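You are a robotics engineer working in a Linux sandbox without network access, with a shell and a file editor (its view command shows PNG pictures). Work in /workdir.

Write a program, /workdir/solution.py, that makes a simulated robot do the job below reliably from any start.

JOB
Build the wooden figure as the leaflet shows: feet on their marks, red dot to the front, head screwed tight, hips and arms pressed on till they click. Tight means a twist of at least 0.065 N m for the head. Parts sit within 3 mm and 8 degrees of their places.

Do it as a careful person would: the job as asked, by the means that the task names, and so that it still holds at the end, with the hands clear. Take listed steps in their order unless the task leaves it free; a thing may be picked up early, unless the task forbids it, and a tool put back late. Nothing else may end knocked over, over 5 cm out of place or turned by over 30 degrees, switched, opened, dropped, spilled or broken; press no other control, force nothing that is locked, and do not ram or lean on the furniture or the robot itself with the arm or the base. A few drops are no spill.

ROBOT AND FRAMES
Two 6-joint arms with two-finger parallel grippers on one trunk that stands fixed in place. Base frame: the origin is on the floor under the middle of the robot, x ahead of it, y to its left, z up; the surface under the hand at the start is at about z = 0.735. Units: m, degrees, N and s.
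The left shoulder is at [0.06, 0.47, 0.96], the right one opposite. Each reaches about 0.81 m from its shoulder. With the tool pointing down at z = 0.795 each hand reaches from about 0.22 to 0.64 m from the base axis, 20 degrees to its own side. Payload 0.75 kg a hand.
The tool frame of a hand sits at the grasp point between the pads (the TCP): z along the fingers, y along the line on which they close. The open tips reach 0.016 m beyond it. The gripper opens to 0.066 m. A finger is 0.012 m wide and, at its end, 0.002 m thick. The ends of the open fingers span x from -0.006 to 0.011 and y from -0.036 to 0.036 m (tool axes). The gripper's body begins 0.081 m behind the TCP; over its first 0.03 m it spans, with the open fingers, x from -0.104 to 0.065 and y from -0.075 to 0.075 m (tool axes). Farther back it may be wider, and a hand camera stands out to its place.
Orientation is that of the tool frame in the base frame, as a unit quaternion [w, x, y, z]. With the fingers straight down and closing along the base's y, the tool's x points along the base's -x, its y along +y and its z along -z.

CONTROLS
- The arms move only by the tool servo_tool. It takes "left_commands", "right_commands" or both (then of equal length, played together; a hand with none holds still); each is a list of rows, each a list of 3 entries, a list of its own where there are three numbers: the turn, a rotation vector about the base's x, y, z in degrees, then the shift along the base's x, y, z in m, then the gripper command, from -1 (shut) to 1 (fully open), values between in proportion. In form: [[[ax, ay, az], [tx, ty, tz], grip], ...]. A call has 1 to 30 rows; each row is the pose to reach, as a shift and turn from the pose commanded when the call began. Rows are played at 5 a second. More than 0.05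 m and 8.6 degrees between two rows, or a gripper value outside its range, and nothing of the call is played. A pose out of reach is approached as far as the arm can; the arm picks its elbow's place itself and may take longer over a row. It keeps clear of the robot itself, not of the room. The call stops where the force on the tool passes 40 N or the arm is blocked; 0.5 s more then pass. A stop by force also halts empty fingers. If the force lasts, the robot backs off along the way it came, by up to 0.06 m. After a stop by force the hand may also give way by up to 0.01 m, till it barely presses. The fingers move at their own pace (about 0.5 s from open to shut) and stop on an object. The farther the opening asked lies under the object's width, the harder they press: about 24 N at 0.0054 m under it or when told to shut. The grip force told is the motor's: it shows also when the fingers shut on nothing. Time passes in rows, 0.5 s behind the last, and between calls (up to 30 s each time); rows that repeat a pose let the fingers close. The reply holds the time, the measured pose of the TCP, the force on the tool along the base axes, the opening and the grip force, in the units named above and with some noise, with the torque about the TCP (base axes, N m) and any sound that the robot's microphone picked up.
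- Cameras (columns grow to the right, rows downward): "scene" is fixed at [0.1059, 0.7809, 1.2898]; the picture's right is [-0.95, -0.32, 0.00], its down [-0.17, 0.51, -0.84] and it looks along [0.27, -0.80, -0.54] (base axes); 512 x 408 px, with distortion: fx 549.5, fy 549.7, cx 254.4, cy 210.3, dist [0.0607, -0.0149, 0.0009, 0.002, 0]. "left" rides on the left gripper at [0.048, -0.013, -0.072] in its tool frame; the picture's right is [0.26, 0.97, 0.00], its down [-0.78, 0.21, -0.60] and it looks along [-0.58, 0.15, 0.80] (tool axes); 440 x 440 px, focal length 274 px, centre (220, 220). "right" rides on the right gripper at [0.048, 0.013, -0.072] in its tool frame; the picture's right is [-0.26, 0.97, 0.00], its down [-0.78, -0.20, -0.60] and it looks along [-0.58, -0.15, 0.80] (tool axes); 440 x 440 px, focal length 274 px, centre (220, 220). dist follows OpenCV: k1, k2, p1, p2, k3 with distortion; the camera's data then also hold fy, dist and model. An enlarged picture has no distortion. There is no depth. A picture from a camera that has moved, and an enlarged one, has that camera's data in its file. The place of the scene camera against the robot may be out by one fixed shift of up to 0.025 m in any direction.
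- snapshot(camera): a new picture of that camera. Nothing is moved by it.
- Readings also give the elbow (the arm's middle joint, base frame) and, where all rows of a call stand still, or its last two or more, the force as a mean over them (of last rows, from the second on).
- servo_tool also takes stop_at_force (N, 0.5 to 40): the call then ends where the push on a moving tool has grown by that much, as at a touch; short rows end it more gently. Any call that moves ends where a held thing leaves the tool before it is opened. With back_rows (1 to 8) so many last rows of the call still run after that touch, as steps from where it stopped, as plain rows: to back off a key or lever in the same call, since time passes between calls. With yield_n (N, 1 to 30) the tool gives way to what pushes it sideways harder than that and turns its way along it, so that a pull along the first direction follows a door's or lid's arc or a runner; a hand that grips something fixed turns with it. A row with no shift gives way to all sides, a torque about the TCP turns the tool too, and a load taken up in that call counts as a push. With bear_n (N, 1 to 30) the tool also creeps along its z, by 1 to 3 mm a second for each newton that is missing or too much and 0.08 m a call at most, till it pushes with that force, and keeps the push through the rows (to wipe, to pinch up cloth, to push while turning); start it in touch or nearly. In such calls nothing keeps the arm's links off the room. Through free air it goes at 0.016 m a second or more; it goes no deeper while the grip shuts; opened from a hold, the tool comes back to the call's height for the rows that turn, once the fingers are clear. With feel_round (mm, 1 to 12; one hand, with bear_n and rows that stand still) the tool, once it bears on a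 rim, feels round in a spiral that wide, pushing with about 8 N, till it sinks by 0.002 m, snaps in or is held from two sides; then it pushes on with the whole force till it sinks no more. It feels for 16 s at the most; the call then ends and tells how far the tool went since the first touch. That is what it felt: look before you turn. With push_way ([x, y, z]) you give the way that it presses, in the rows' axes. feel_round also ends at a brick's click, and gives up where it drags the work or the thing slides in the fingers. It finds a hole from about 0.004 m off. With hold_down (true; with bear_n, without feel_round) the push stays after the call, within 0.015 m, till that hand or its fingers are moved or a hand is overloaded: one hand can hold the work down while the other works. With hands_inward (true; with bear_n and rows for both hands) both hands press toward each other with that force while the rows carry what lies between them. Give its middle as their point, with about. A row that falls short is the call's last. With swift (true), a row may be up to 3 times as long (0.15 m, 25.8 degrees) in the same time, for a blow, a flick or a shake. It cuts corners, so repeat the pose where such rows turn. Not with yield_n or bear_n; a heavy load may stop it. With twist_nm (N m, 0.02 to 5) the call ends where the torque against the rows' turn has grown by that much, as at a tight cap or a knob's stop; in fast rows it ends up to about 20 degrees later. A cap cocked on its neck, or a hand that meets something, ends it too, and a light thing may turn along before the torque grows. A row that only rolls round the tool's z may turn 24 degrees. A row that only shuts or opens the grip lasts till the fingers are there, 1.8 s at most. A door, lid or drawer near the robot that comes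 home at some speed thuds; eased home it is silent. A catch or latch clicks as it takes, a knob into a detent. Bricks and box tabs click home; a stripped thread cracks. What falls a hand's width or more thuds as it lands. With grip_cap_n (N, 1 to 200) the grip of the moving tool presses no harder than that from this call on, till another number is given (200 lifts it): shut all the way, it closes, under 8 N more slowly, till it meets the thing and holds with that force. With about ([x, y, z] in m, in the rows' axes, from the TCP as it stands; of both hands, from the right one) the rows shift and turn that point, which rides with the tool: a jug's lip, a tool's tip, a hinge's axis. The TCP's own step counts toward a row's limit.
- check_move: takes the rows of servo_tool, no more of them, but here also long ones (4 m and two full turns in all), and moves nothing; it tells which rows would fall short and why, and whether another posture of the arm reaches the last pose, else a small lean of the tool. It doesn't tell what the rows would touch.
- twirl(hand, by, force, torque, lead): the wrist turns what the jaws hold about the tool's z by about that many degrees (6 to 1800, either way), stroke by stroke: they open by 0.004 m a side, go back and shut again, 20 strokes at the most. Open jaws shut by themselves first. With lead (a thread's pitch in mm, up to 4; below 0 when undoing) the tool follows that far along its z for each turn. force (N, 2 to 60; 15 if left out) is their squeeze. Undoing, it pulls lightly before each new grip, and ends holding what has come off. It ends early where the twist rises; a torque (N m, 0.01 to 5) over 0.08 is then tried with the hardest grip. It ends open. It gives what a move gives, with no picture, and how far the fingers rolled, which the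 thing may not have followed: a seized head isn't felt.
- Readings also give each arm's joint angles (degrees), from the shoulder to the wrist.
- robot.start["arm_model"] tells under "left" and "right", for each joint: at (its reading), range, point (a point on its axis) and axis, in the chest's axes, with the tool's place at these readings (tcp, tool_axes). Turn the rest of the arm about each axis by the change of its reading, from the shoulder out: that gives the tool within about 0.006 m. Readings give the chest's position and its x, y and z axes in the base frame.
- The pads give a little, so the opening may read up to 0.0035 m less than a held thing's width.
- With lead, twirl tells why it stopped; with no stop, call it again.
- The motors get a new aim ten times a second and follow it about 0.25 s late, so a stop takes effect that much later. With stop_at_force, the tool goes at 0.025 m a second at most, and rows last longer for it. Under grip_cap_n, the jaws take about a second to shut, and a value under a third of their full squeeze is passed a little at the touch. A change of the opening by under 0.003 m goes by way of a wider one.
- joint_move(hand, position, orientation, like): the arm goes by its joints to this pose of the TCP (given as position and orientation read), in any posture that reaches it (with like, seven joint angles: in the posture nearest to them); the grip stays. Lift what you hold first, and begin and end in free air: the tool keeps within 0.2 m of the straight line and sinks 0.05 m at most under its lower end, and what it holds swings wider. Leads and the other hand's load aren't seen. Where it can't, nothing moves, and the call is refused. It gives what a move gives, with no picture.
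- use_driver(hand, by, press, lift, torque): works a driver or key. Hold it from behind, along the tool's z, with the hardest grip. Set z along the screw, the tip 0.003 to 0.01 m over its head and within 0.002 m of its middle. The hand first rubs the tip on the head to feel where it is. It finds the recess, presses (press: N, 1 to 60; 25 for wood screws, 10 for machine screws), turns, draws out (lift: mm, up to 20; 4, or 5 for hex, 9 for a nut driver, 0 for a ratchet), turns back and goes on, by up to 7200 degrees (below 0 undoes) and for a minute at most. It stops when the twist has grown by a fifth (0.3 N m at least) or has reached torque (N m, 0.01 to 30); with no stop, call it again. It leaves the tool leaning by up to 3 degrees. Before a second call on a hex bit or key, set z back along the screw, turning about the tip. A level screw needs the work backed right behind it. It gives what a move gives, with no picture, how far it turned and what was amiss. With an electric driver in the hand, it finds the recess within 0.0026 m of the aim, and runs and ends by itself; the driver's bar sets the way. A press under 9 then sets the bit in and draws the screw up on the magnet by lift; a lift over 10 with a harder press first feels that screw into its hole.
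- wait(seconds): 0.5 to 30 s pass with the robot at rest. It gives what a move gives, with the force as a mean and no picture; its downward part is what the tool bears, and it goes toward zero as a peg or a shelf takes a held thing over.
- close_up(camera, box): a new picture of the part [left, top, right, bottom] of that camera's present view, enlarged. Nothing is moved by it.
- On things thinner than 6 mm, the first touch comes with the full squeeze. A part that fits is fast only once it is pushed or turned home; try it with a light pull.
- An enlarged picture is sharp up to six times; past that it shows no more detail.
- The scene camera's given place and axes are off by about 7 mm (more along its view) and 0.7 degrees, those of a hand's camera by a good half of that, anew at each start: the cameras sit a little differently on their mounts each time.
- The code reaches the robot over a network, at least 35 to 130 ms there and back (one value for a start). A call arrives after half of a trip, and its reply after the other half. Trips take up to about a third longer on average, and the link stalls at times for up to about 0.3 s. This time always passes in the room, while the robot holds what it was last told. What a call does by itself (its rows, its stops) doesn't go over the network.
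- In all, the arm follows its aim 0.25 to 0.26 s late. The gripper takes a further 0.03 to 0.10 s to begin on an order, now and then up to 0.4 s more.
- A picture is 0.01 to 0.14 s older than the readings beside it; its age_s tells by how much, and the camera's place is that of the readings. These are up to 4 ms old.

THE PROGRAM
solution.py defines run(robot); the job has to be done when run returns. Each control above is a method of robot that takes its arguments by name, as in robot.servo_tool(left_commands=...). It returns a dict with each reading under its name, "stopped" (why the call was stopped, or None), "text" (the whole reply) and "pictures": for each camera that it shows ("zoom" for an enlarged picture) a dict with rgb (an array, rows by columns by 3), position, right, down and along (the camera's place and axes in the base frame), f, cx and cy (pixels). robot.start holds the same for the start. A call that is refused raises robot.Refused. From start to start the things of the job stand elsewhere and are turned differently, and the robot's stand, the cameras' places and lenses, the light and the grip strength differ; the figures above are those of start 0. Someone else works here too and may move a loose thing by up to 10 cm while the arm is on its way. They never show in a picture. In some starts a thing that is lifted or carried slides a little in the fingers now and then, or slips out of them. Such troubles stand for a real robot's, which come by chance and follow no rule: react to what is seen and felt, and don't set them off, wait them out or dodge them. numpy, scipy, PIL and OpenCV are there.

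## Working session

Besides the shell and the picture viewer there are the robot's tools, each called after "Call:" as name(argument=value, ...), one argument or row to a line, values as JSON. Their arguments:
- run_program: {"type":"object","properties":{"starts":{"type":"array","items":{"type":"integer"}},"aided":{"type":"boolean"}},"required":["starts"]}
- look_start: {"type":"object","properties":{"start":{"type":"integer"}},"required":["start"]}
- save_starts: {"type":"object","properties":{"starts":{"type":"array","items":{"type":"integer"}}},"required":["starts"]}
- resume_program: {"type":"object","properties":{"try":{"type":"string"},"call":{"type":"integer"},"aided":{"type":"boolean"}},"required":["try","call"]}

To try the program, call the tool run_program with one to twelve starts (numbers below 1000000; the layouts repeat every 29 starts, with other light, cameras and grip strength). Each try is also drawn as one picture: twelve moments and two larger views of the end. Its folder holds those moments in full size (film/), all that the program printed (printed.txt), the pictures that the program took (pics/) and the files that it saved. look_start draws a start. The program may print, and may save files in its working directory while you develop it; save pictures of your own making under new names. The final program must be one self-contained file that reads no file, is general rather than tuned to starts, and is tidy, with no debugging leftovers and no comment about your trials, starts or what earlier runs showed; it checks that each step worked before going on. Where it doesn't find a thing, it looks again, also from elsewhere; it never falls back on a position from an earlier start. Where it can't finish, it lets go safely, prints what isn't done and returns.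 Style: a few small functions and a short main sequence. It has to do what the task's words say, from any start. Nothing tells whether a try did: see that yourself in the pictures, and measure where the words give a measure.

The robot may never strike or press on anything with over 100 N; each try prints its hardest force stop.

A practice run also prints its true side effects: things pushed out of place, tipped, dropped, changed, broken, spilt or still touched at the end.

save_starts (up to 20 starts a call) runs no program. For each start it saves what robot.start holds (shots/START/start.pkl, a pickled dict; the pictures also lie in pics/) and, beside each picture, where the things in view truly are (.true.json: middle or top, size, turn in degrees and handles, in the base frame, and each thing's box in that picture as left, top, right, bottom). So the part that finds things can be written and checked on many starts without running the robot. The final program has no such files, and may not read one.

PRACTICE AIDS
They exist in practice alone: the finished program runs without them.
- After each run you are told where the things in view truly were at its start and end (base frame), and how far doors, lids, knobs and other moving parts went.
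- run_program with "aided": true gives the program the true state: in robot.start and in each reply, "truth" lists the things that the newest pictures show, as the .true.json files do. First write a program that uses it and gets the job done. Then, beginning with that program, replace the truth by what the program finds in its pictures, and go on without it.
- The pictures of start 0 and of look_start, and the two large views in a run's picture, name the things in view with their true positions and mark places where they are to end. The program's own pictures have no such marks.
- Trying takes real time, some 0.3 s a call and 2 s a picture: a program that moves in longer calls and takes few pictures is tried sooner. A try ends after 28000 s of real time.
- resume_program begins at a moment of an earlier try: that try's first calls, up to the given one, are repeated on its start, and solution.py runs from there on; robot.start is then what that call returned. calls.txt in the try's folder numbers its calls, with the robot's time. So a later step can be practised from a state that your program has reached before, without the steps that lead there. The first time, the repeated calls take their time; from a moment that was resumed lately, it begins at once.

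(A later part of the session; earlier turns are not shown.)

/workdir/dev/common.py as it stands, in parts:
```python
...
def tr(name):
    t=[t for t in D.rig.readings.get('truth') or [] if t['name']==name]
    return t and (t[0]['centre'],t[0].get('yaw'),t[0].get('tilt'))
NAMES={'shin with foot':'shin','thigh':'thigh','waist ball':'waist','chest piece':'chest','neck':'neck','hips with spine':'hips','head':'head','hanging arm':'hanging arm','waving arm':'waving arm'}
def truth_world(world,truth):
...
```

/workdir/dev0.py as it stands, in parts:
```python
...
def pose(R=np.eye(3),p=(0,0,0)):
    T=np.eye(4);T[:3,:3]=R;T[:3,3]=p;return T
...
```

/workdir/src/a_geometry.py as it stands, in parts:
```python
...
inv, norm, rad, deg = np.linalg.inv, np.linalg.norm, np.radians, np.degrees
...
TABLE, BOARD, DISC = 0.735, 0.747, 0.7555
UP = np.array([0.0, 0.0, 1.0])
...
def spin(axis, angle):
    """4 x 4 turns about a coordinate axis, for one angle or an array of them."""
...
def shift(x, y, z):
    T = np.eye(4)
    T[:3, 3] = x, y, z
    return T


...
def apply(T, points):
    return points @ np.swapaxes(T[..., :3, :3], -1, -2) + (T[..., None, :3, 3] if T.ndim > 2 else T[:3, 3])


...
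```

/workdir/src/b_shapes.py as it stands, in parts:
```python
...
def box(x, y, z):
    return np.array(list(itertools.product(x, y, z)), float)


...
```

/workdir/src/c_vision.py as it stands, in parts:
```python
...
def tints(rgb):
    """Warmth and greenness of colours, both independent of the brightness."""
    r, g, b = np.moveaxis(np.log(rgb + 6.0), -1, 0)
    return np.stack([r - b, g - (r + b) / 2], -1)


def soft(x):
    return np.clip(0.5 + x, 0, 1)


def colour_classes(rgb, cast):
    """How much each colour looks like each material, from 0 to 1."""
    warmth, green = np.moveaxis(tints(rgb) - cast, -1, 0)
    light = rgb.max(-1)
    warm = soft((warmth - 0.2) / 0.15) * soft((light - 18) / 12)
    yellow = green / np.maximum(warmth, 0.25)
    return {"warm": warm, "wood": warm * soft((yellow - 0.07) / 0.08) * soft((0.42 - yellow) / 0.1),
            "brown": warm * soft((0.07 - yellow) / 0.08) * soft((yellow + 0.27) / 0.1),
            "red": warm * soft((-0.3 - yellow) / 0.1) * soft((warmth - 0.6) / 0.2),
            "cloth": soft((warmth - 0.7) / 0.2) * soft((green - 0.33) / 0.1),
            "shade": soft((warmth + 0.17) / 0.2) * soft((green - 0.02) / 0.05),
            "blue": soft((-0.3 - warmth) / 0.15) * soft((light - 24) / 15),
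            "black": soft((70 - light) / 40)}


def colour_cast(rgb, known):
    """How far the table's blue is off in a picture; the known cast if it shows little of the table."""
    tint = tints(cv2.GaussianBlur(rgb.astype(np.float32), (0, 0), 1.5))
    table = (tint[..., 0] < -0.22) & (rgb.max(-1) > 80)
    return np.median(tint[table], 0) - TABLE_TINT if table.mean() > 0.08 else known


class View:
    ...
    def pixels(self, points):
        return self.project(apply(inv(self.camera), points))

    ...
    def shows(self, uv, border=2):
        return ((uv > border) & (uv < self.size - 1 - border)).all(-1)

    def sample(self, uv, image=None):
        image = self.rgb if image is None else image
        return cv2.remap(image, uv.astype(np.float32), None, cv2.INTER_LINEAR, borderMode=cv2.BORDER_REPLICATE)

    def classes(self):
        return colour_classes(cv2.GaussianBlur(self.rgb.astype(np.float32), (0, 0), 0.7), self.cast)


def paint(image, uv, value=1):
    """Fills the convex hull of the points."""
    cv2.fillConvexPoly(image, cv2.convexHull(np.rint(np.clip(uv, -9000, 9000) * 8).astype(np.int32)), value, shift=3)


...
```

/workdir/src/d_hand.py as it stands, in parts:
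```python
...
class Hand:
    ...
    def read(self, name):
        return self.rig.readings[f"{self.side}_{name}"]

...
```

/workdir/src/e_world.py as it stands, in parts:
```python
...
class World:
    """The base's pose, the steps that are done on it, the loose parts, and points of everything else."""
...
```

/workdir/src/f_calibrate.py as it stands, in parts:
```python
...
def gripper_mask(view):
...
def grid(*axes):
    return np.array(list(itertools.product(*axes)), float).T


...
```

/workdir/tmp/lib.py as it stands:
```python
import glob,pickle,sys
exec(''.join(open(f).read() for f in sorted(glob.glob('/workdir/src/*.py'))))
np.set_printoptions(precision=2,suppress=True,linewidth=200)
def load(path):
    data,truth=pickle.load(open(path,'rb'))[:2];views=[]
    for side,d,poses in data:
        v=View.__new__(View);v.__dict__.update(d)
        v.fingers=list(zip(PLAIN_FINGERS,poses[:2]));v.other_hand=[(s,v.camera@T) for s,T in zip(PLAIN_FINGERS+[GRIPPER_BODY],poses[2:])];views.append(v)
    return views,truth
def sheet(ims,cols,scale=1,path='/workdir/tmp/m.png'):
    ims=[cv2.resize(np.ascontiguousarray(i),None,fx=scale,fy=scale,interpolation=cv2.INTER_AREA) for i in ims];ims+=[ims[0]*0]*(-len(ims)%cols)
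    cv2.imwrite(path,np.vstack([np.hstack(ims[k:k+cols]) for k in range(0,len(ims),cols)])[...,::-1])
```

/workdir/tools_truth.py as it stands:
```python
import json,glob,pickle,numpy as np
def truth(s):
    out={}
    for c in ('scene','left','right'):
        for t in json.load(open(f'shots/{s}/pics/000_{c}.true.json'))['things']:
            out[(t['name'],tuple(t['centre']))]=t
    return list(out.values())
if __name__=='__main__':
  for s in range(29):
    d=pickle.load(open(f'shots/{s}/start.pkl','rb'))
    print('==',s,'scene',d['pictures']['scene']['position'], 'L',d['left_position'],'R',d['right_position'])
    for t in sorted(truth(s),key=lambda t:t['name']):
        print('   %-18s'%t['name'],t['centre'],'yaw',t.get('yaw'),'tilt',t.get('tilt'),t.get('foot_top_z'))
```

View /workdir/tmp/m.png

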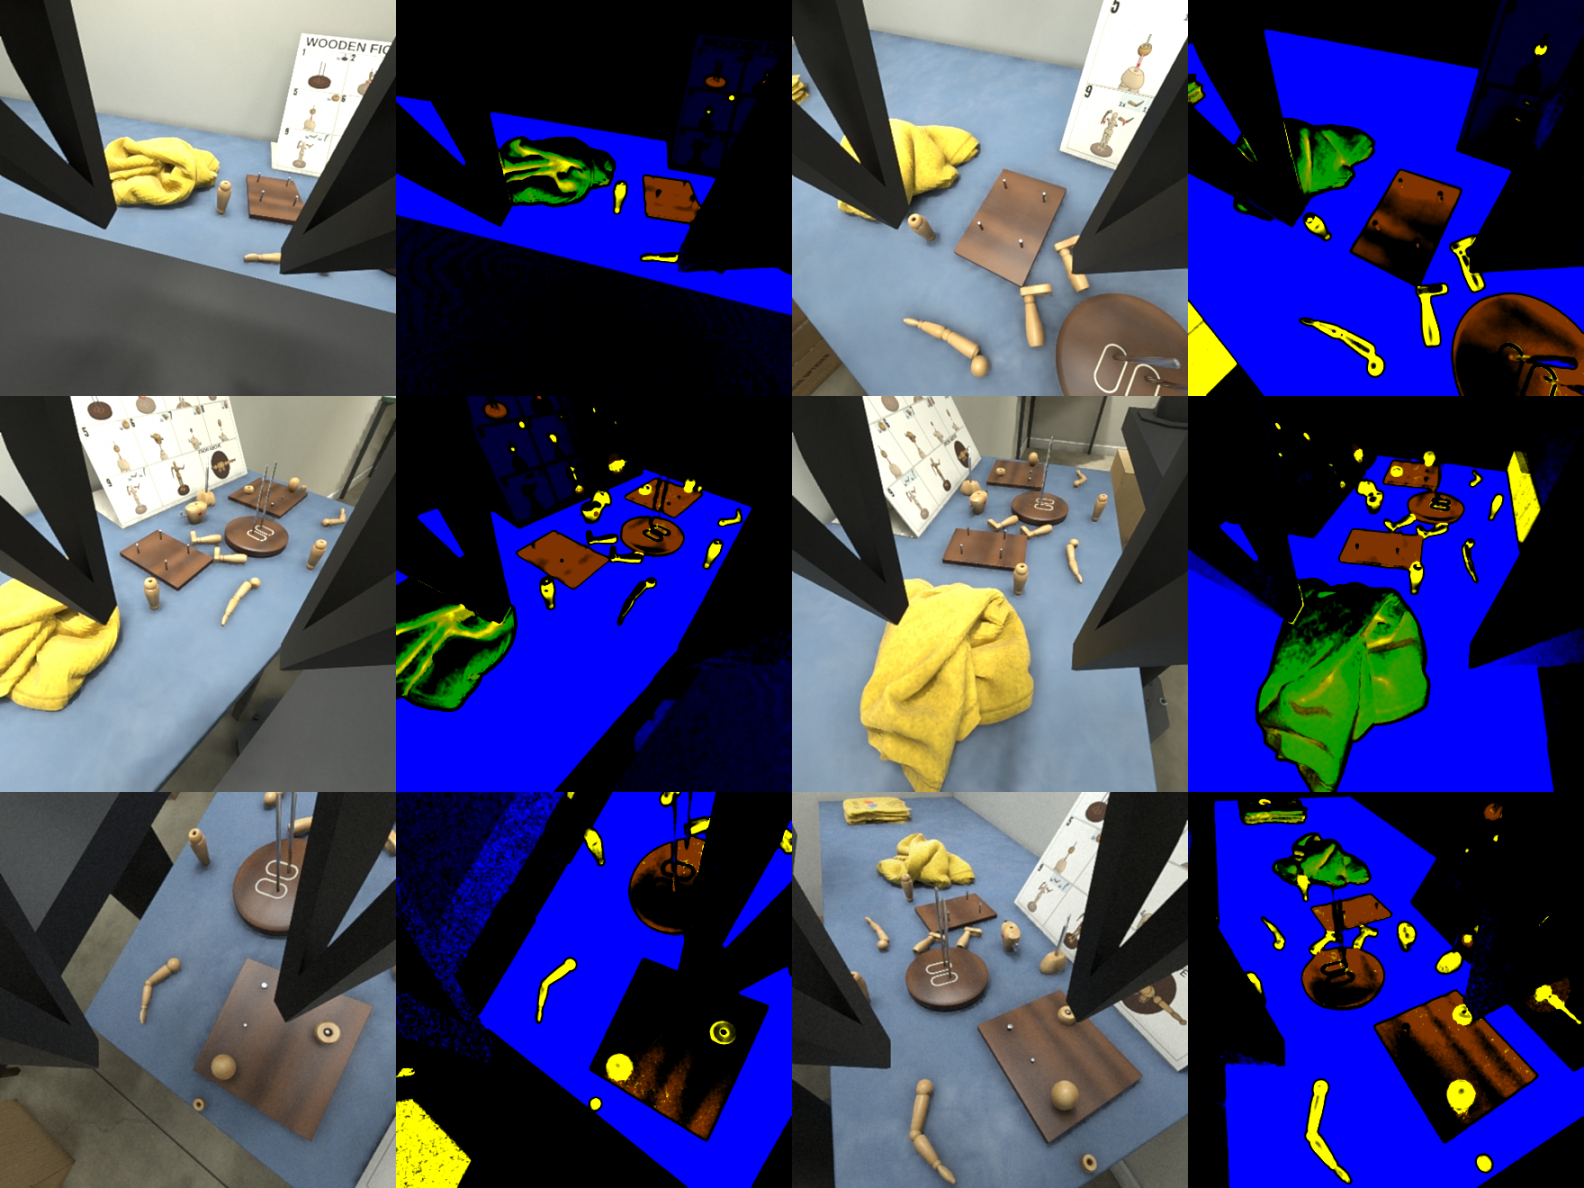

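```bash
cd /workdir; cat >> tmp/lib.py <<'E'
exec(open('/workdir/dev/common.py').read().split('def fdebug')[0].split("def tr(name)")[1].split('\n',3)[3])
STARTS=(0,1,3,4,5,6,11,13,18,19,21)
def tworld(truth):
    w=World();truth_world(w,truth);return w
E
cat > tmp/t2.py <<'E'
exec(open('/workdir/tmp/lib.py').read())
data={k:[] for k in ('wood','brown','cloth','leaf','blue')}
rng=np.random.default_rng(0)
for s in STARTS:
    V,truth=load(f'runs/019_start{s}/survey.pkl');w=tworld(truth)
    print(s,[np.round(np.array([v.cast for v in V[a:b]]).T,2).tolist() for a,b in ((0,3),(11,14))])
    for v in V:
        g=gripper_mask(v);rgb=cv2.GaussianBlur(v.rgb.astype(np.float32),(0,0),0.7)
        m=np.zeros((440,440),np.uint8);big=m.copy()
        for t in w.loose:
            for l in t.shape:
                uv=v.pixels(apply(t.pose,l.points));paint(big,uv)
                if l.kind=='wood' and t.pose[2,2]>.99 and t.name!='shin' or t.name.endswith('arm'): paint(m,uv)
        big=cv2.dilate(big,np.ones((15,15),np.uint8))>0
        M={'wood':cv2.erode(m,np.ones((5,5),np.uint8))>0}
        for k in ('brown','cloth','leaf'): M[k]=np.zeros((440,440),np.uint8)
        for t in truth:
            c=t['centre'];R=spin(2,rad(t.get('yaw',0)+180))
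            if 'board' in t['name']:
                z=t['size'];paint(M['brown'],v.pixels(apply(shift(c[0],c[1],BOARD)@R,box((-z[0]*.45,z[0]*.45),(-z[1]*.45,z[1]*.45),(0,)))))
            if 'shirt' in t['name']:
                P=np.array(c)+box((-.04,.04),(-.04,.04),(0,))
                if (apply(inv(v.camera),P)[:,2]>.02).all(): paint(M['cloth'],v.pixels(P))
            if t['name']=='leaflet':
                P=apply(shift(c[0],c[1],TABLE)@R,np.array([[-.2,-.094,.007],[.2,-.094,.007],[.2,-.05,.127],[-.2,-.05,.127]]))
                if P[:,0].mean()>c[0]: P=apply(shift(c[0],c[1],TABLE)@R,np.array([[-.2,.094,.007],[.2,.094,.007],[.2,.05,.127],[-.2,.05,.127]]))
                if (apply(inv(v.camera),P)[:,2]>.02).all(): paint(M['leaf'],v.pixels(P))
        M['blue']=v.classes()['blue']>.5
        for k in M:
            p=rgb[(M[k]>0)&~g&((k=='wood')|~big)]
            p=p[rng.permutation(len(p))[:300]];p=p[p.max(1)>45] if len(p) else p
            if len(p): data[k].append(np.c_[p,tints(p)-v.cast,np.tile(v.cast,(len(p),1)),np.full(len(p),s)])
data={k:np.vstack(v) for k,v in data.items()};pickle.dump(data,open('tmp/col.pkl','wb'))
ims=[];col={'wood':(255,255,0),'brown':(255,60,0),'cloth':(0,255,0),'leaf':(255,255,255),'blue':(60,60,255)}
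for lo,hi in ((45,110),(110,160),(160,200),(200,230),(230,245),(245,256)):
    im=np.zeros((400,520,3),np.float32)
    for k,d in data.items():
        d=d[(d[:,:3].max(1)>=lo)&(d[:,:3].max(1)<hi)]
        x=np.clip((d[:,3]+.8)*200,0,519).astype(int);y=np.clip(300-d[:,4]*600,0,399).astype(int)
        h=np.zeros((400,520));np.add.at(h,(y,x),1);im+=np.minimum(h/2,1)[...,None]*col[k]
    for a in np.arange(-.75,1.8,.25): im[:,int((a+.8)*200)]+=30+60*(abs(a)<.01)
    for a in np.arange(-.1,.45,.1): im[int(300-a*600)]+=30+60*(abs(a)<.01)
    ims.append(np.clip(im,0,255).astype(np.uint8))
sheet(ims,3)
E
python3 tmp/t2.py
```

```text
0 [[[0.12, 0.12, 0.12], [-0.02, -0.01, -0.02]], [[0.19, 0.21, 0.21], [-0.02, -0.02, -0.02]]]
1 [[[0.19, 0.18, 0.19], [-0.02, -0.01, -0.01]], [[0.12, 0.14, 0.15], [-0.0, -0.01, -0.0]]]
3 [[[0.19, 0.18, 0.18], [-0.03, -0.03, -0.03]], [[0.24, 0.22, 0.24], [-0.04, -0.03, -0.04]]]
4 [[[0.26, 0.26, 0.26], [-0.02, -0.02, -0.02]], [[0.22, 0.26, 0.22], [0.0, -0.0, -0.0]]]
5 [[[0.24, 0.24, 0.25], [0.0, 0.0, -0.0]], [[0.26, 0.25, 0.25], [-0.02, -0.02, -0.02]]]
6 [[[0.26, 0.26, 0.27], [-0.0, -0.0, -0.0]], [[0.29, 0.29, 0.28], [-0.0, -0.0, 0.0]]]
11 [[[0.08, 0.08, 0.09], [-0.02, -0.02, -0.02]], [[0.09, 0.09, 0.11], [-0.01, -0.01, -0.01]]]
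13 [[[0.27, 0.27, 0.27], [-0.01, -0.01, -0.01]], [[0.29, 0.29, 0.29], [-0.02, -0.02, -0.02]]]
18 [[[0.08, 0.08, 0.09], [-0.0, -0.0, -0.0]], [[0.14, 0.12, 0.13], [-0.02, -0.01, -0.01]]]
19 [[[0.25, 0.25, 0.25], [0.01, 0.01, 0.01]], [[0.2, 0.19, 0.21], [-0.01, -0.01, -0.01]]]
21 [[[0.28, 0.29, 0.29], [-0.02, -0.02, -0.02]], [[0.1, 0.1, 0.1], [0.0, 0.0, 0.0]]]
```

View /workdir/tmp/m.png

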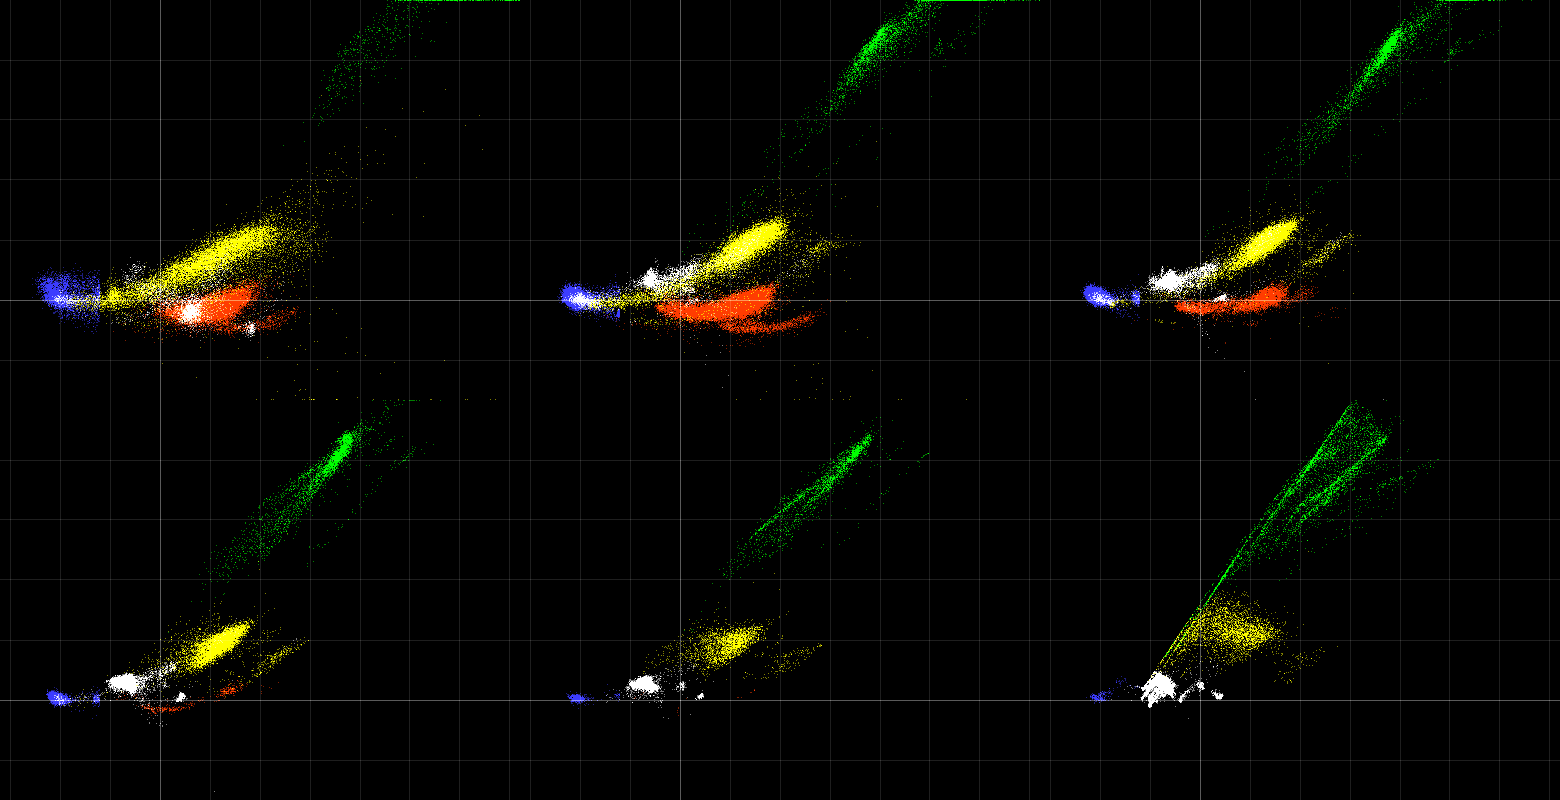

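```bash
cd /workdir; mkdir -p bak/ctx4_start; cp src/*.py bak/ctx4_start/; python3 - <<'E'
p='src/c_vision.py';s=open(p).read()
a=s.index('    warm = soft((warmth - 0.2)');b=s.index('def colour_cast')
s=s[:a]+'''    glare = np.clip((light - 130) / 90, 0, 1)
    warm = soft((warmth - 0.2 + 0.2 * glare) / 0.15) * soft((light - 18) / 12)
    red, cloth = soft((-0.1 - green) / 0.05), soft((green - 0.1 * warmth - 0.15) / 0.04)
    yellow = soft((green - 0.022 - 0.025 * abs(warmth)) / 0.025)
    brown = np.maximum(warm, soft((warmth + 0.08) / 0.1) * soft((light - 70) / 30)) * (1 - yellow) * (1 - red)
    return {"warm": np.maximum(warm, brown), "wood": warm * yellow * (1 - cloth), "brown": brown,
            "red": warm * red, "cloth": warm * cloth, "paper": (1 - warm) * (1 - brown) * soft((light - 130) / 40),
            "shade": soft((warmth + 0.17) / 0.2) * soft((green - 0.02) / 0.05),
            "blue": soft((-0.36 - warmth) / 0.12) * soft((light - 24) / 15), "black": soft((70 - light) / 40)}


'''+s[b:]
open(p,'w').write(s)
E
cat > tmp/t1.py <<'E'
exec(open('/workdir/tmp/lib.py').read())
ims=[]
for s,k in ((19,2),(19,8),(0,3),(0,10),(11,4),(11,9),(21,5),(13,10)):
    V,truth=load(f'runs/019_start{s}/survey.pkl');v=V[k]
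    c=v.classes()
    m=np.stack([np.maximum(c['wood'],c['red']),np.maximum(c['wood'],c['cloth']*0.6),c['blue']],-1)+c['brown'][...,None]*[0.5,0.2,0]+(c['paper']*(1-c['blue']))[...,None]*.6
    ims+= [v.rgb[::-1,::-1],(np.clip(m,0,1)*255).astype(np.uint8)[::-1,::-1]]
sheet(ims,4,0.8)
E
python3 tmp/t1.py
```

```text
(no output)
```

View /workdir/tmp/m.png

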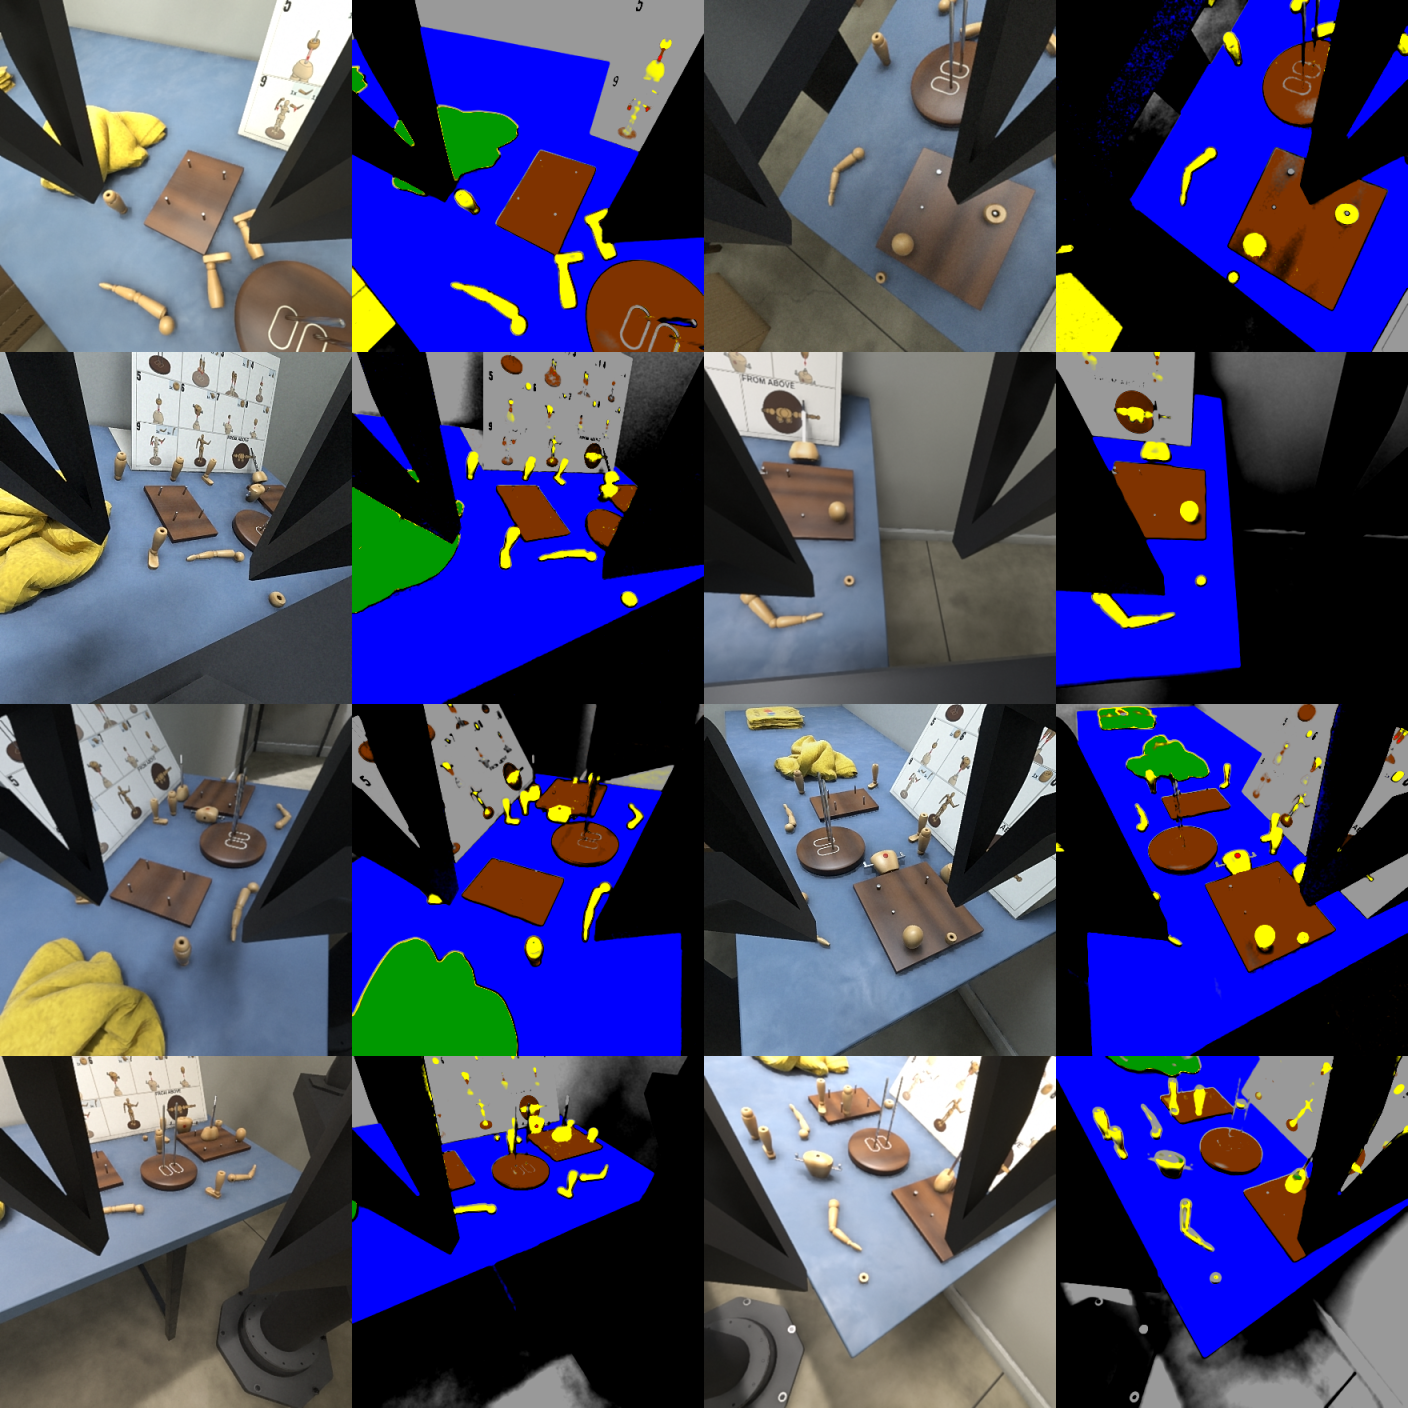

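```bash
cd /workdir; cat > tmp/t3.py <<'E'
exec(open('/workdir/tmp/lib.py').read())
d=pickle.load(open('tmp/col.pkl','rb'))
for s in STARTS:
  for k in ('blue','leaf','wood'):
    a=d[k][d[k][:,7]==s];o=[]
    for lo,hi in ((90,150),(150,200),(200,235),(235,256)):
        b=a[(a[:,:3].max(1)>=lo)&(a[:,:3].max(1)<hi)]
        o.append('%5d %5.2f %5.2f'%(len(b),*np.median(b[:,3:5]+b[:,5:7],0)) if len(b)>30 else ' '*17)
    if s in(0,6,11,13,18,21): print(s,k,np.round(a[:,5:7].mean(0),2),' | '.join(o))
E
python3 tmp/t3.py
```

```text
0 blue [ 0.16 -0.02]  1553 -0.36 -0.02 |  2188 -0.37 -0.01 |    63 -0.30 -0.02 |                  
0 leaf [ 0.16 -0.02]   243  0.15  0.02 |  1067 -0.02  0.01 |  2051 -0.02  0.01 |   296  0.03  0.00
0 wood [ 0.16 -0.02]  1205  0.45  0.06 |  1083  0.49  0.08 |   822  0.44  0.07 |    70  0.32  0.08
6 blue [ 0.25 -0.  ]   626 -0.24 -0.00 |  3214 -0.24  0.00 |   226 -0.22  0.00 |                  
6 leaf [ 0.25 -0.  ]   204  0.31  0.02 |   410  0.14  0.03 |  1064  0.11  0.02 |  2382  0.09  0.02
6 wood [ 0.25 -0.  ]  1259  0.54  0.06 |   967  0.60  0.09 |   708  0.59  0.09 |   781  0.50  0.10
11 blue [ 0.09 -0.02]   885 -0.44 -0.02 |  2855 -0.43 -0.01 |   304 -0.43 -0.01 |                  
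11 leaf [ 0.09 -0.02]   290  0.02  0.02 |  1492 -0.06  0.01 |  1594 -0.06  0.01 |   354 -0.04  0.01
11 wood [ 0.09 -0.02]  1379  0.42  0.07 |  1214  0.42  0.07 |   669  0.38  0.07 |   120  0.31  0.08
13 blue [ 0.28 -0.01]   201 -0.22 -0.01 |  1358 -0.23 -0.01 |  1785 -0.23 -0.01 |   460 -0.22 -0.01
13 leaf [ 0.28 -0.01]   188  0.44 -0.01 |   222  0.15  0.02 |   355  0.10  0.02 |  2495  0.02  0.01
13 wood [ 0.28 -0.01]   945  0.52  0.06 |   835  0.60  0.08 |   747  0.56  0.09 |  1455  0.36  0.10
18 blue [ 0.11 -0.01]   989 -0.44 -0.00 |  2464 -0.41 -0.00 |   446 -0.38 -0.01 |                  
18 leaf [ 0.11 -0.01]   313  0.01  0.03 |  1122 -0.06  0.03 |  1673 -0.06  0.02 |   951 -0.01  0.01
18 wood [ 0.11 -0.01]  1356  0.47  0.08 |  1052  0.42  0.08 |   561  0.42  0.07 |   367  0.39  0.08
21 blue [ 0.27 -0.02]  1035 -0.22 -0.02 |  1399 -0.22 -0.02 |                   |                  
21 leaf [ 0.19 -0.01]   314  0.32  0.01 |   659  0.21  0.01 |  1824  0.11  0.01 |   522  0.19  0.01
21 wood [ 0.21 -0.01]  1744  0.58  0.05 |  1158  0.63  0.07 |   511  0.63  0.07 |   209  0.60  0.07
```

```bash
cd /workdir; python3 - <<'E'
p='src/c_vision.py';s=open(p).read()
a=s.index('    glare = np.clip');b=s.index('    return {"warm"')
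s=s[:a]+'''    glare, burnt = np.clip((light - 130) / 90, 0, 1), np.clip((light - 240) / 12, 0, 1)
    warm = soft((warmth - 0.2 + 0.2 * glare + 0.15 * burnt) / 0.15) * soft((light - 18) / 12)
    red, cloth = soft((-0.1 - green) / 0.05), soft((green - 0.1 * warmth - 0.15 - 0.03 * burnt) / 0.04)
    yellow = soft((green - 0.022 - 0.025 * abs(warmth) - 0.03 * burnt) / 0.025)
    brown = np.maximum(warm, soft((warmth + 0.08) / 0.1) * soft((light - 70) / 30)) * (1 - yellow) * (1 - red) * (1 - burnt)
'''+s[b:]
s=s.replace('''"warm": np.maximum(warm, brown), "wood": warm * yellow * (1 - cloth), "brown": brown,
            "red": warm * red, "cloth": warm * cloth, "paper": (1 - warm) * (1 - brown) * soft((light - 130) / 40),''','''"warm": np.maximum(warm * (1 - burnt * (1 - yellow)), brown), "wood": warm * yellow * (1 - cloth), "brown": brown,
            "red": warm * red, "cloth": warm * cloth, "paper": (1 - warm * yellow) * (1 - brown) * soft((light - 130) / 40),''')
open(p,'w').write(s)
E
cat > tmp/sv_dev.py <<'E'
def votes(views, images, corner, counts, cell):
    """Sums of the views' images (rows x columns x layers) at the pixels that show the cells of a grid."""
    total = np.zeros((counts[2], counts[0], counts[1], images[0].shape[2]), np.float32)
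    for view, image in zip(views, images):
        lens = np.array([[view.f, 0, view.centre[0]], [0, view.f, view.centre[1]], [0, 0, 1]]) @ inv(view.camera)[:3]
        for k, layer in enumerate(total):
            H = np.c_[lens[:, 1] * cell, lens[:, 0] * cell, lens @ np.r_[corner + k * cell * UP, 1]]
            layer += cv2.warpPerspective(image, H, layer.shape[1::-1], flags=cv2.INTER_LINEAR | cv2.WARP_INVERSE_MAP)
    return np.moveaxis(total, 0, 2)

def evidence(view, *names):
    look = view.classes()
    return (np.stack([look[n] for n in names], -1) * ~gripper_mask(view)[..., None]).astype(np.float32)
E
cat > tmp/t4.py <<'E'
exec(open('/workdir/tmp/lib.py').read());exec(open('/workdir/tmp/sv_dev.py').read())
import time
ims=[]
for s in (0,5,13,19,3,11):
    V,truth=load(f'runs/019_start{s}/survey.pkl')
    t=time.time();corner=np.array([0.17,-0.36,TABLE+.002])
    S=votes(V,[evidence(v,'blue','brown','paper','cloth') for v in V],corner,(290,490,1),0.002)[:,:,0]
    n=S.sum(-1,keepdims=True)+.3
    im=(S/n)@np.array([[0,0,255],[200,60,0],[200,200,200],[0,200,0]])
    ims.append(np.clip(im,0,255).astype(np.uint8)[::-1,::-1])
    ims.append(np.clip(S[...,[1,3,0]]*[40,40,128],0,255).astype(np.uint8)[::-1,::-1])
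    print(time.time()-t)
sheet(ims[::2]+ims[1::2],3,1)
E
python3 tmp/t4.py
```

```text
0.4406161308288574
0.3736429214477539
0.40110015869140625
0.3586909770965576
0.3950674533843994
0.36221861839294434
```

View /workdir/tmp/m.png

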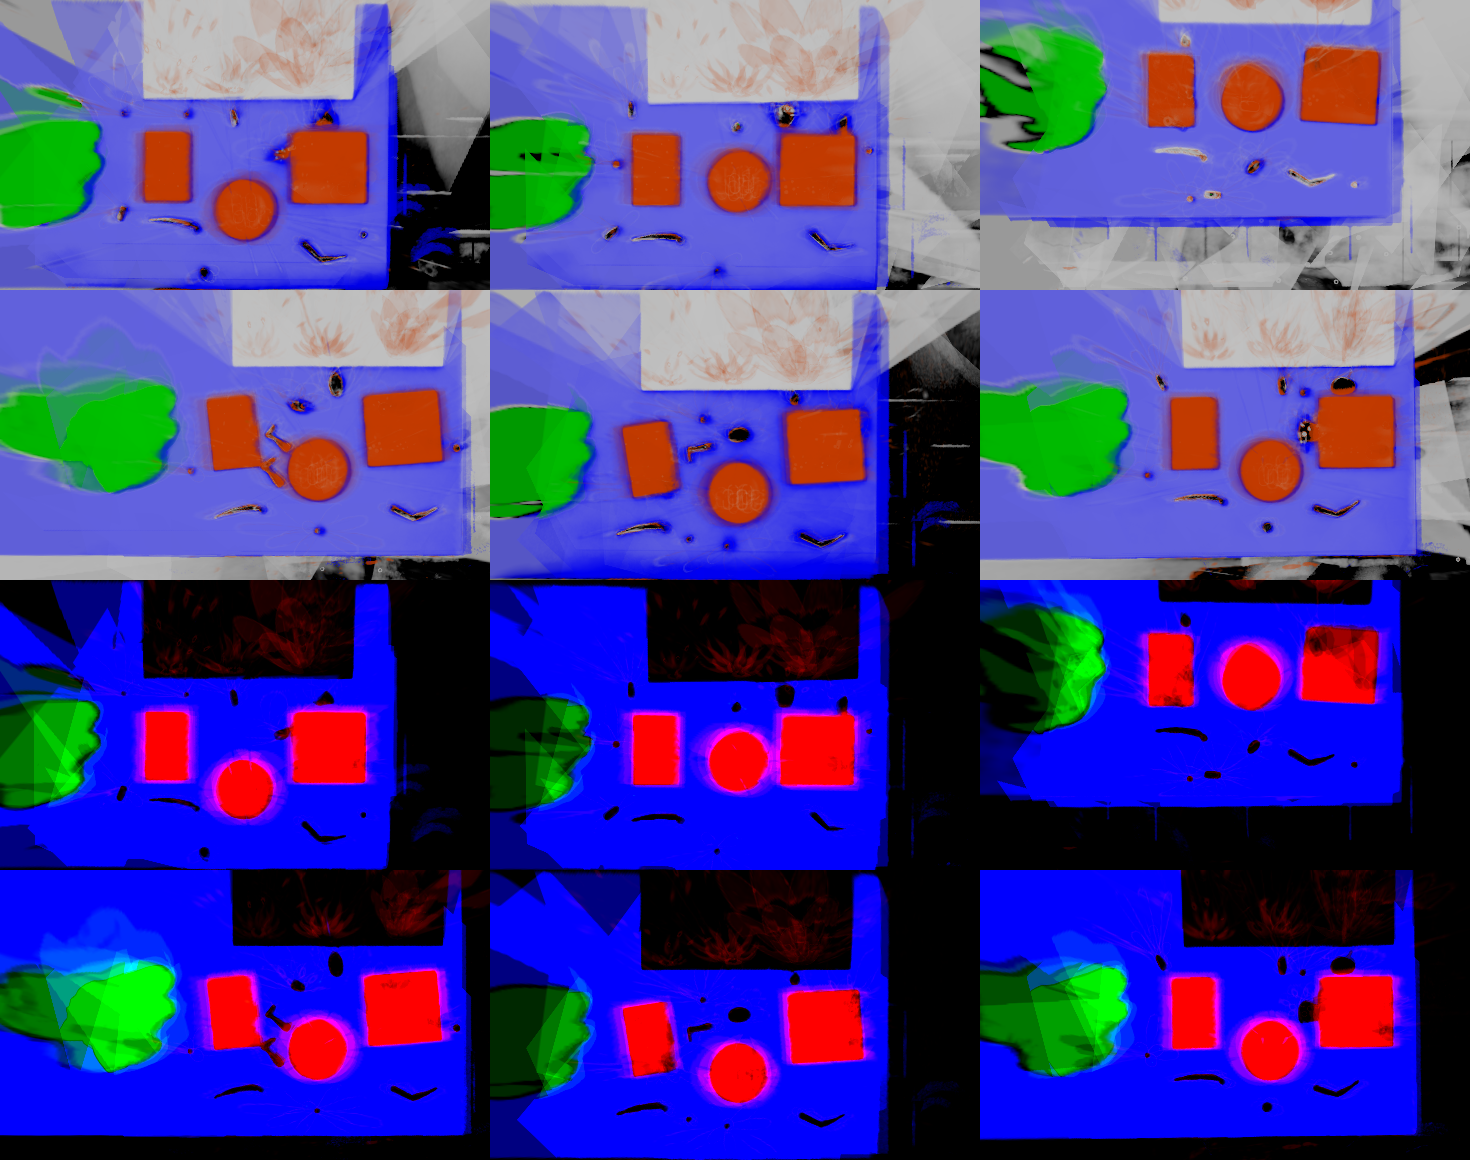

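```bash
cd /workdir; cat > tmp/t5.py <<'E'
exec(open('/workdir/tmp/lib.py').read())
from tools_truth import truth
import collections
C=collections.Counter()
for s in range(29):
    T=truth(s)
    for b in T:
        if 'board' in b['name']:
            B=inv(shift(*b['centre'])@spin(2,rad(b['yaw'])))
            for t in T:
                if t['name'] in NAMES:
                    p=apply(B,np.array(t['centre']))
                    if abs(p[0])<b['size'][0]/2 and abs(p[1])<b['size'][1]/2: C[(b['name'],t['name'],*np.round(p[:2]*500).astype(int)*2,t['centre'][2],t['tilt'])]+=1
for k in sorted(C): print(*k,C[k])
E
PYTHONPATH=. python3 tmp/t5.py
```

```text
Traceback (most recent call last):
  File "/workdir/tmp/t5.py", line 1, in <module>
    exec(open('/workdir/tmp/lib.py').read())
    ~~~~^^^^^^^^^^^^^^^^^^^^^^^^^^^^^^^^^^^^
  File "<string>", line 2, in <module>
  File "<string>", line 7, in <module>
ModuleNotFoundError: No module named 'cv2'
```

```bash
cd /workdir; sed -i 's/^from tools_truth/sys.path.append("\/workdir");from tools_truth/' tmp/t5.py; python3 tmp/t5.py
```

```text
leg parts board shin with foot -34 0 0.775 0 1
leg parts board shin with foot -26 26 0.775 0 1
leg parts board shin with foot -20 -8 0.775 0 1
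leg parts board shin with foot 4 -24 0.775 0 1
leg parts board shin with foot 12 -66 0.775 0 1
leg parts board shin with foot 18 -64 0.775 0 1
leg parts board shin with foot 46 6 0.775 0 1
leg parts board thigh -2 -50 0.775 0 1
leg parts board thigh 26 -40 0.775 0 1
leg parts board thigh 26 22 0.775 0 1
leg parts board thigh 38 -22 0.775 0 1
leg parts board thigh 44 14 0.775 0 1
trunk parts board chest piece -68 64 0.768 0 1
trunk parts board chest piece -62 40 0.768 0 1
trunk parts board chest piece -56 60 0.768 0 1
trunk parts board chest piece -50 16 0.768 0 1
trunk parts board chest piece -44 4 0.768 0 1
trunk parts board chest piece -44 22 0.768 0 1
trunk parts board chest piece -38 68 0.768 0 1
trunk parts board chest piece -28 64 0.768 0 1
trunk parts board chest piece 36 24 0.768 0 1
trunk parts board chest piece 40 56 0.768 0 1
trunk parts board chest piece 50 38 0.768 0 1
trunk parts board chest piece 56 34 0.768 0 1
trunk parts board head 2 -16 0.764 0 1
trunk parts board head 6 -26 0.764 0 1
trunk parts board head 12 -42 0.764 0 1
trunk parts board head 16 -20 0.764 0 1
trunk parts board head 24 -28 0.764 0 1
trunk parts board head 36 -50 0.764 0 1
trunk parts board head 38 -42 0.764 0 1
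trunk parts board head 40 -52 0.764 0 1
trunk parts board head 46 -48 0.764 0 1
trunk parts board head 50 -36 0.764 0 14
trunk parts board head 60 -54 0.764 0 1
trunk parts board head 60 -36 0.764 0 1
trunk parts board head 64 -22 0.764 0 1
trunk parts board head 68 -34 0.764 0 1
trunk parts board head 68 -22 0.764 0 1
trunk parts board hips with spine -60 36 0.798 0 1
trunk parts board hips with spine -50 28 0.798 0 1
trunk parts board hips with spine -2 12 0.798 0 1
trunk parts board hips with spine 20 -12 0.798 0 1
trunk parts board hips with spine 42 40 0.798 0 1
trunk parts board hips with spine 50 18 0.798 0 1
trunk parts board hips with spine 56 68 0.798 0 1
trunk parts board hips with spine 64 66 0.798 0 1
trunk parts board hips with spine 72 46 0.798 0 1
trunk parts board neck -40 -42 0.752 0 1
trunk parts board neck 6 -4 0.752 0 1
trunk parts board neck 42 4 0.752 0 1
trunk parts board neck 68 14 0.752 0 1
trunk parts board waist ball -30 42 0.754 0 1
trunk parts board waist ball -14 -46 0.754 0 1
trunk parts board waist ball 8 -26 0.754 0 1
trunk parts board waist ball 38 28 0.754 0 1
trunk parts board waist ball 46 14 0.754 0 1
```

```bash
cd /workdir; cat > tmp/t6.py <<'E'
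exec(open('/workdir/tmp/lib.py').read())
ims=[]
for name in ('leg parts board','trunk parts board'):
  for z in (0.002,0.010,0.016,0.020):
    acc=[]
    for s in STARTS:
        V,truth=load(f'runs/019_start{s}/survey.pkl');b=[t for t in truth if t['name']==name][0]
        B=shift(*b['centre'][:2],BOARD+z)@spin(2,rad(b['yaw']))
        P=apply(B,np.c_[grid(np.arange(-.09,.09,.0005),np.arange(-.09,.09,.0005),[0]).T]).reshape(360,360,3)
        a=[]
        for v in V:
            uv=v.pixels(P.reshape(-1,3)).reshape(360,360,2);g=v.rgb.astype(np.float32).mean(2);g=abs(g-cv2.medianBlur(v.rgb,9).mean(2)).astype(np.float32)
            g[gripper_mask(v)]=np.nan;a.append(np.where(v.shows(uv),v.sample(uv,g),np.nan))
        acc.append(np.nanmedian(a,0))
    m=np.nanmedian(acc,0);mm=cv2.GaussianBlur(np.nan_to_num(m),(0,0),2)
    pk=np.argwhere((mm==cv2.dilate(mm,np.ones((25,25))))&(mm>6));print(name,z,[(p*.5-90).tolist()+[round(float(mm[tuple(p)]))] for p in pk if abs(p*.5-90).max()<62 and (name[0]=='t' or abs(p[0]*.5-90)<40)])
    ims.append(np.clip(np.nan_to_num(m)*10,0,255).astype(np.uint8)[...,None].repeat(3,2))
sheet(ims,4,.7)
E
python3 -W ignore tmp/t6.py
```

```text
leg parts board 0.002 [[-27.0, -25.0, 18], [-27.0, 43.0, 15], [29.0, -25.5, 16], [29.0, 42.5, 18]]
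leg parts board 0.01 [[-28.0, -25.5, 19], [-27.0, 42.5, 19], [29.0, -25.5, 14], [29.0, 42.0, 14]]
leg parts board 0.016 [[-26.5, -24.5, 17], [-26.5, 43.0, 18], [29.0, -25.5, 12], [29.0, 42.5, 13]]
leg parts board 0.02 [[-27.5, -25.5, 13], [-27.0, 42.0, 12], [28.5, -25.5, 15], [29.5, 42.5, 16]]
trunk parts board 0.002 [[-49.0, -33.5, 28], [-31.0, 42.5, 10], [0.0, -34.0, 14], [50.0, -39.0, 8]]
trunk parts board 0.01 [[-49.5, -35.0, 23], [-29.0, 42.0, 13]]
trunk parts board 0.016 [[-29.5, 41.5, 14], [58.5, -27.0, 6]]
trunk parts board 0.02 [[-26.5, 37.0, 7], [40.0, -28.5, 8], [59.5, -27.0, 7]]
```

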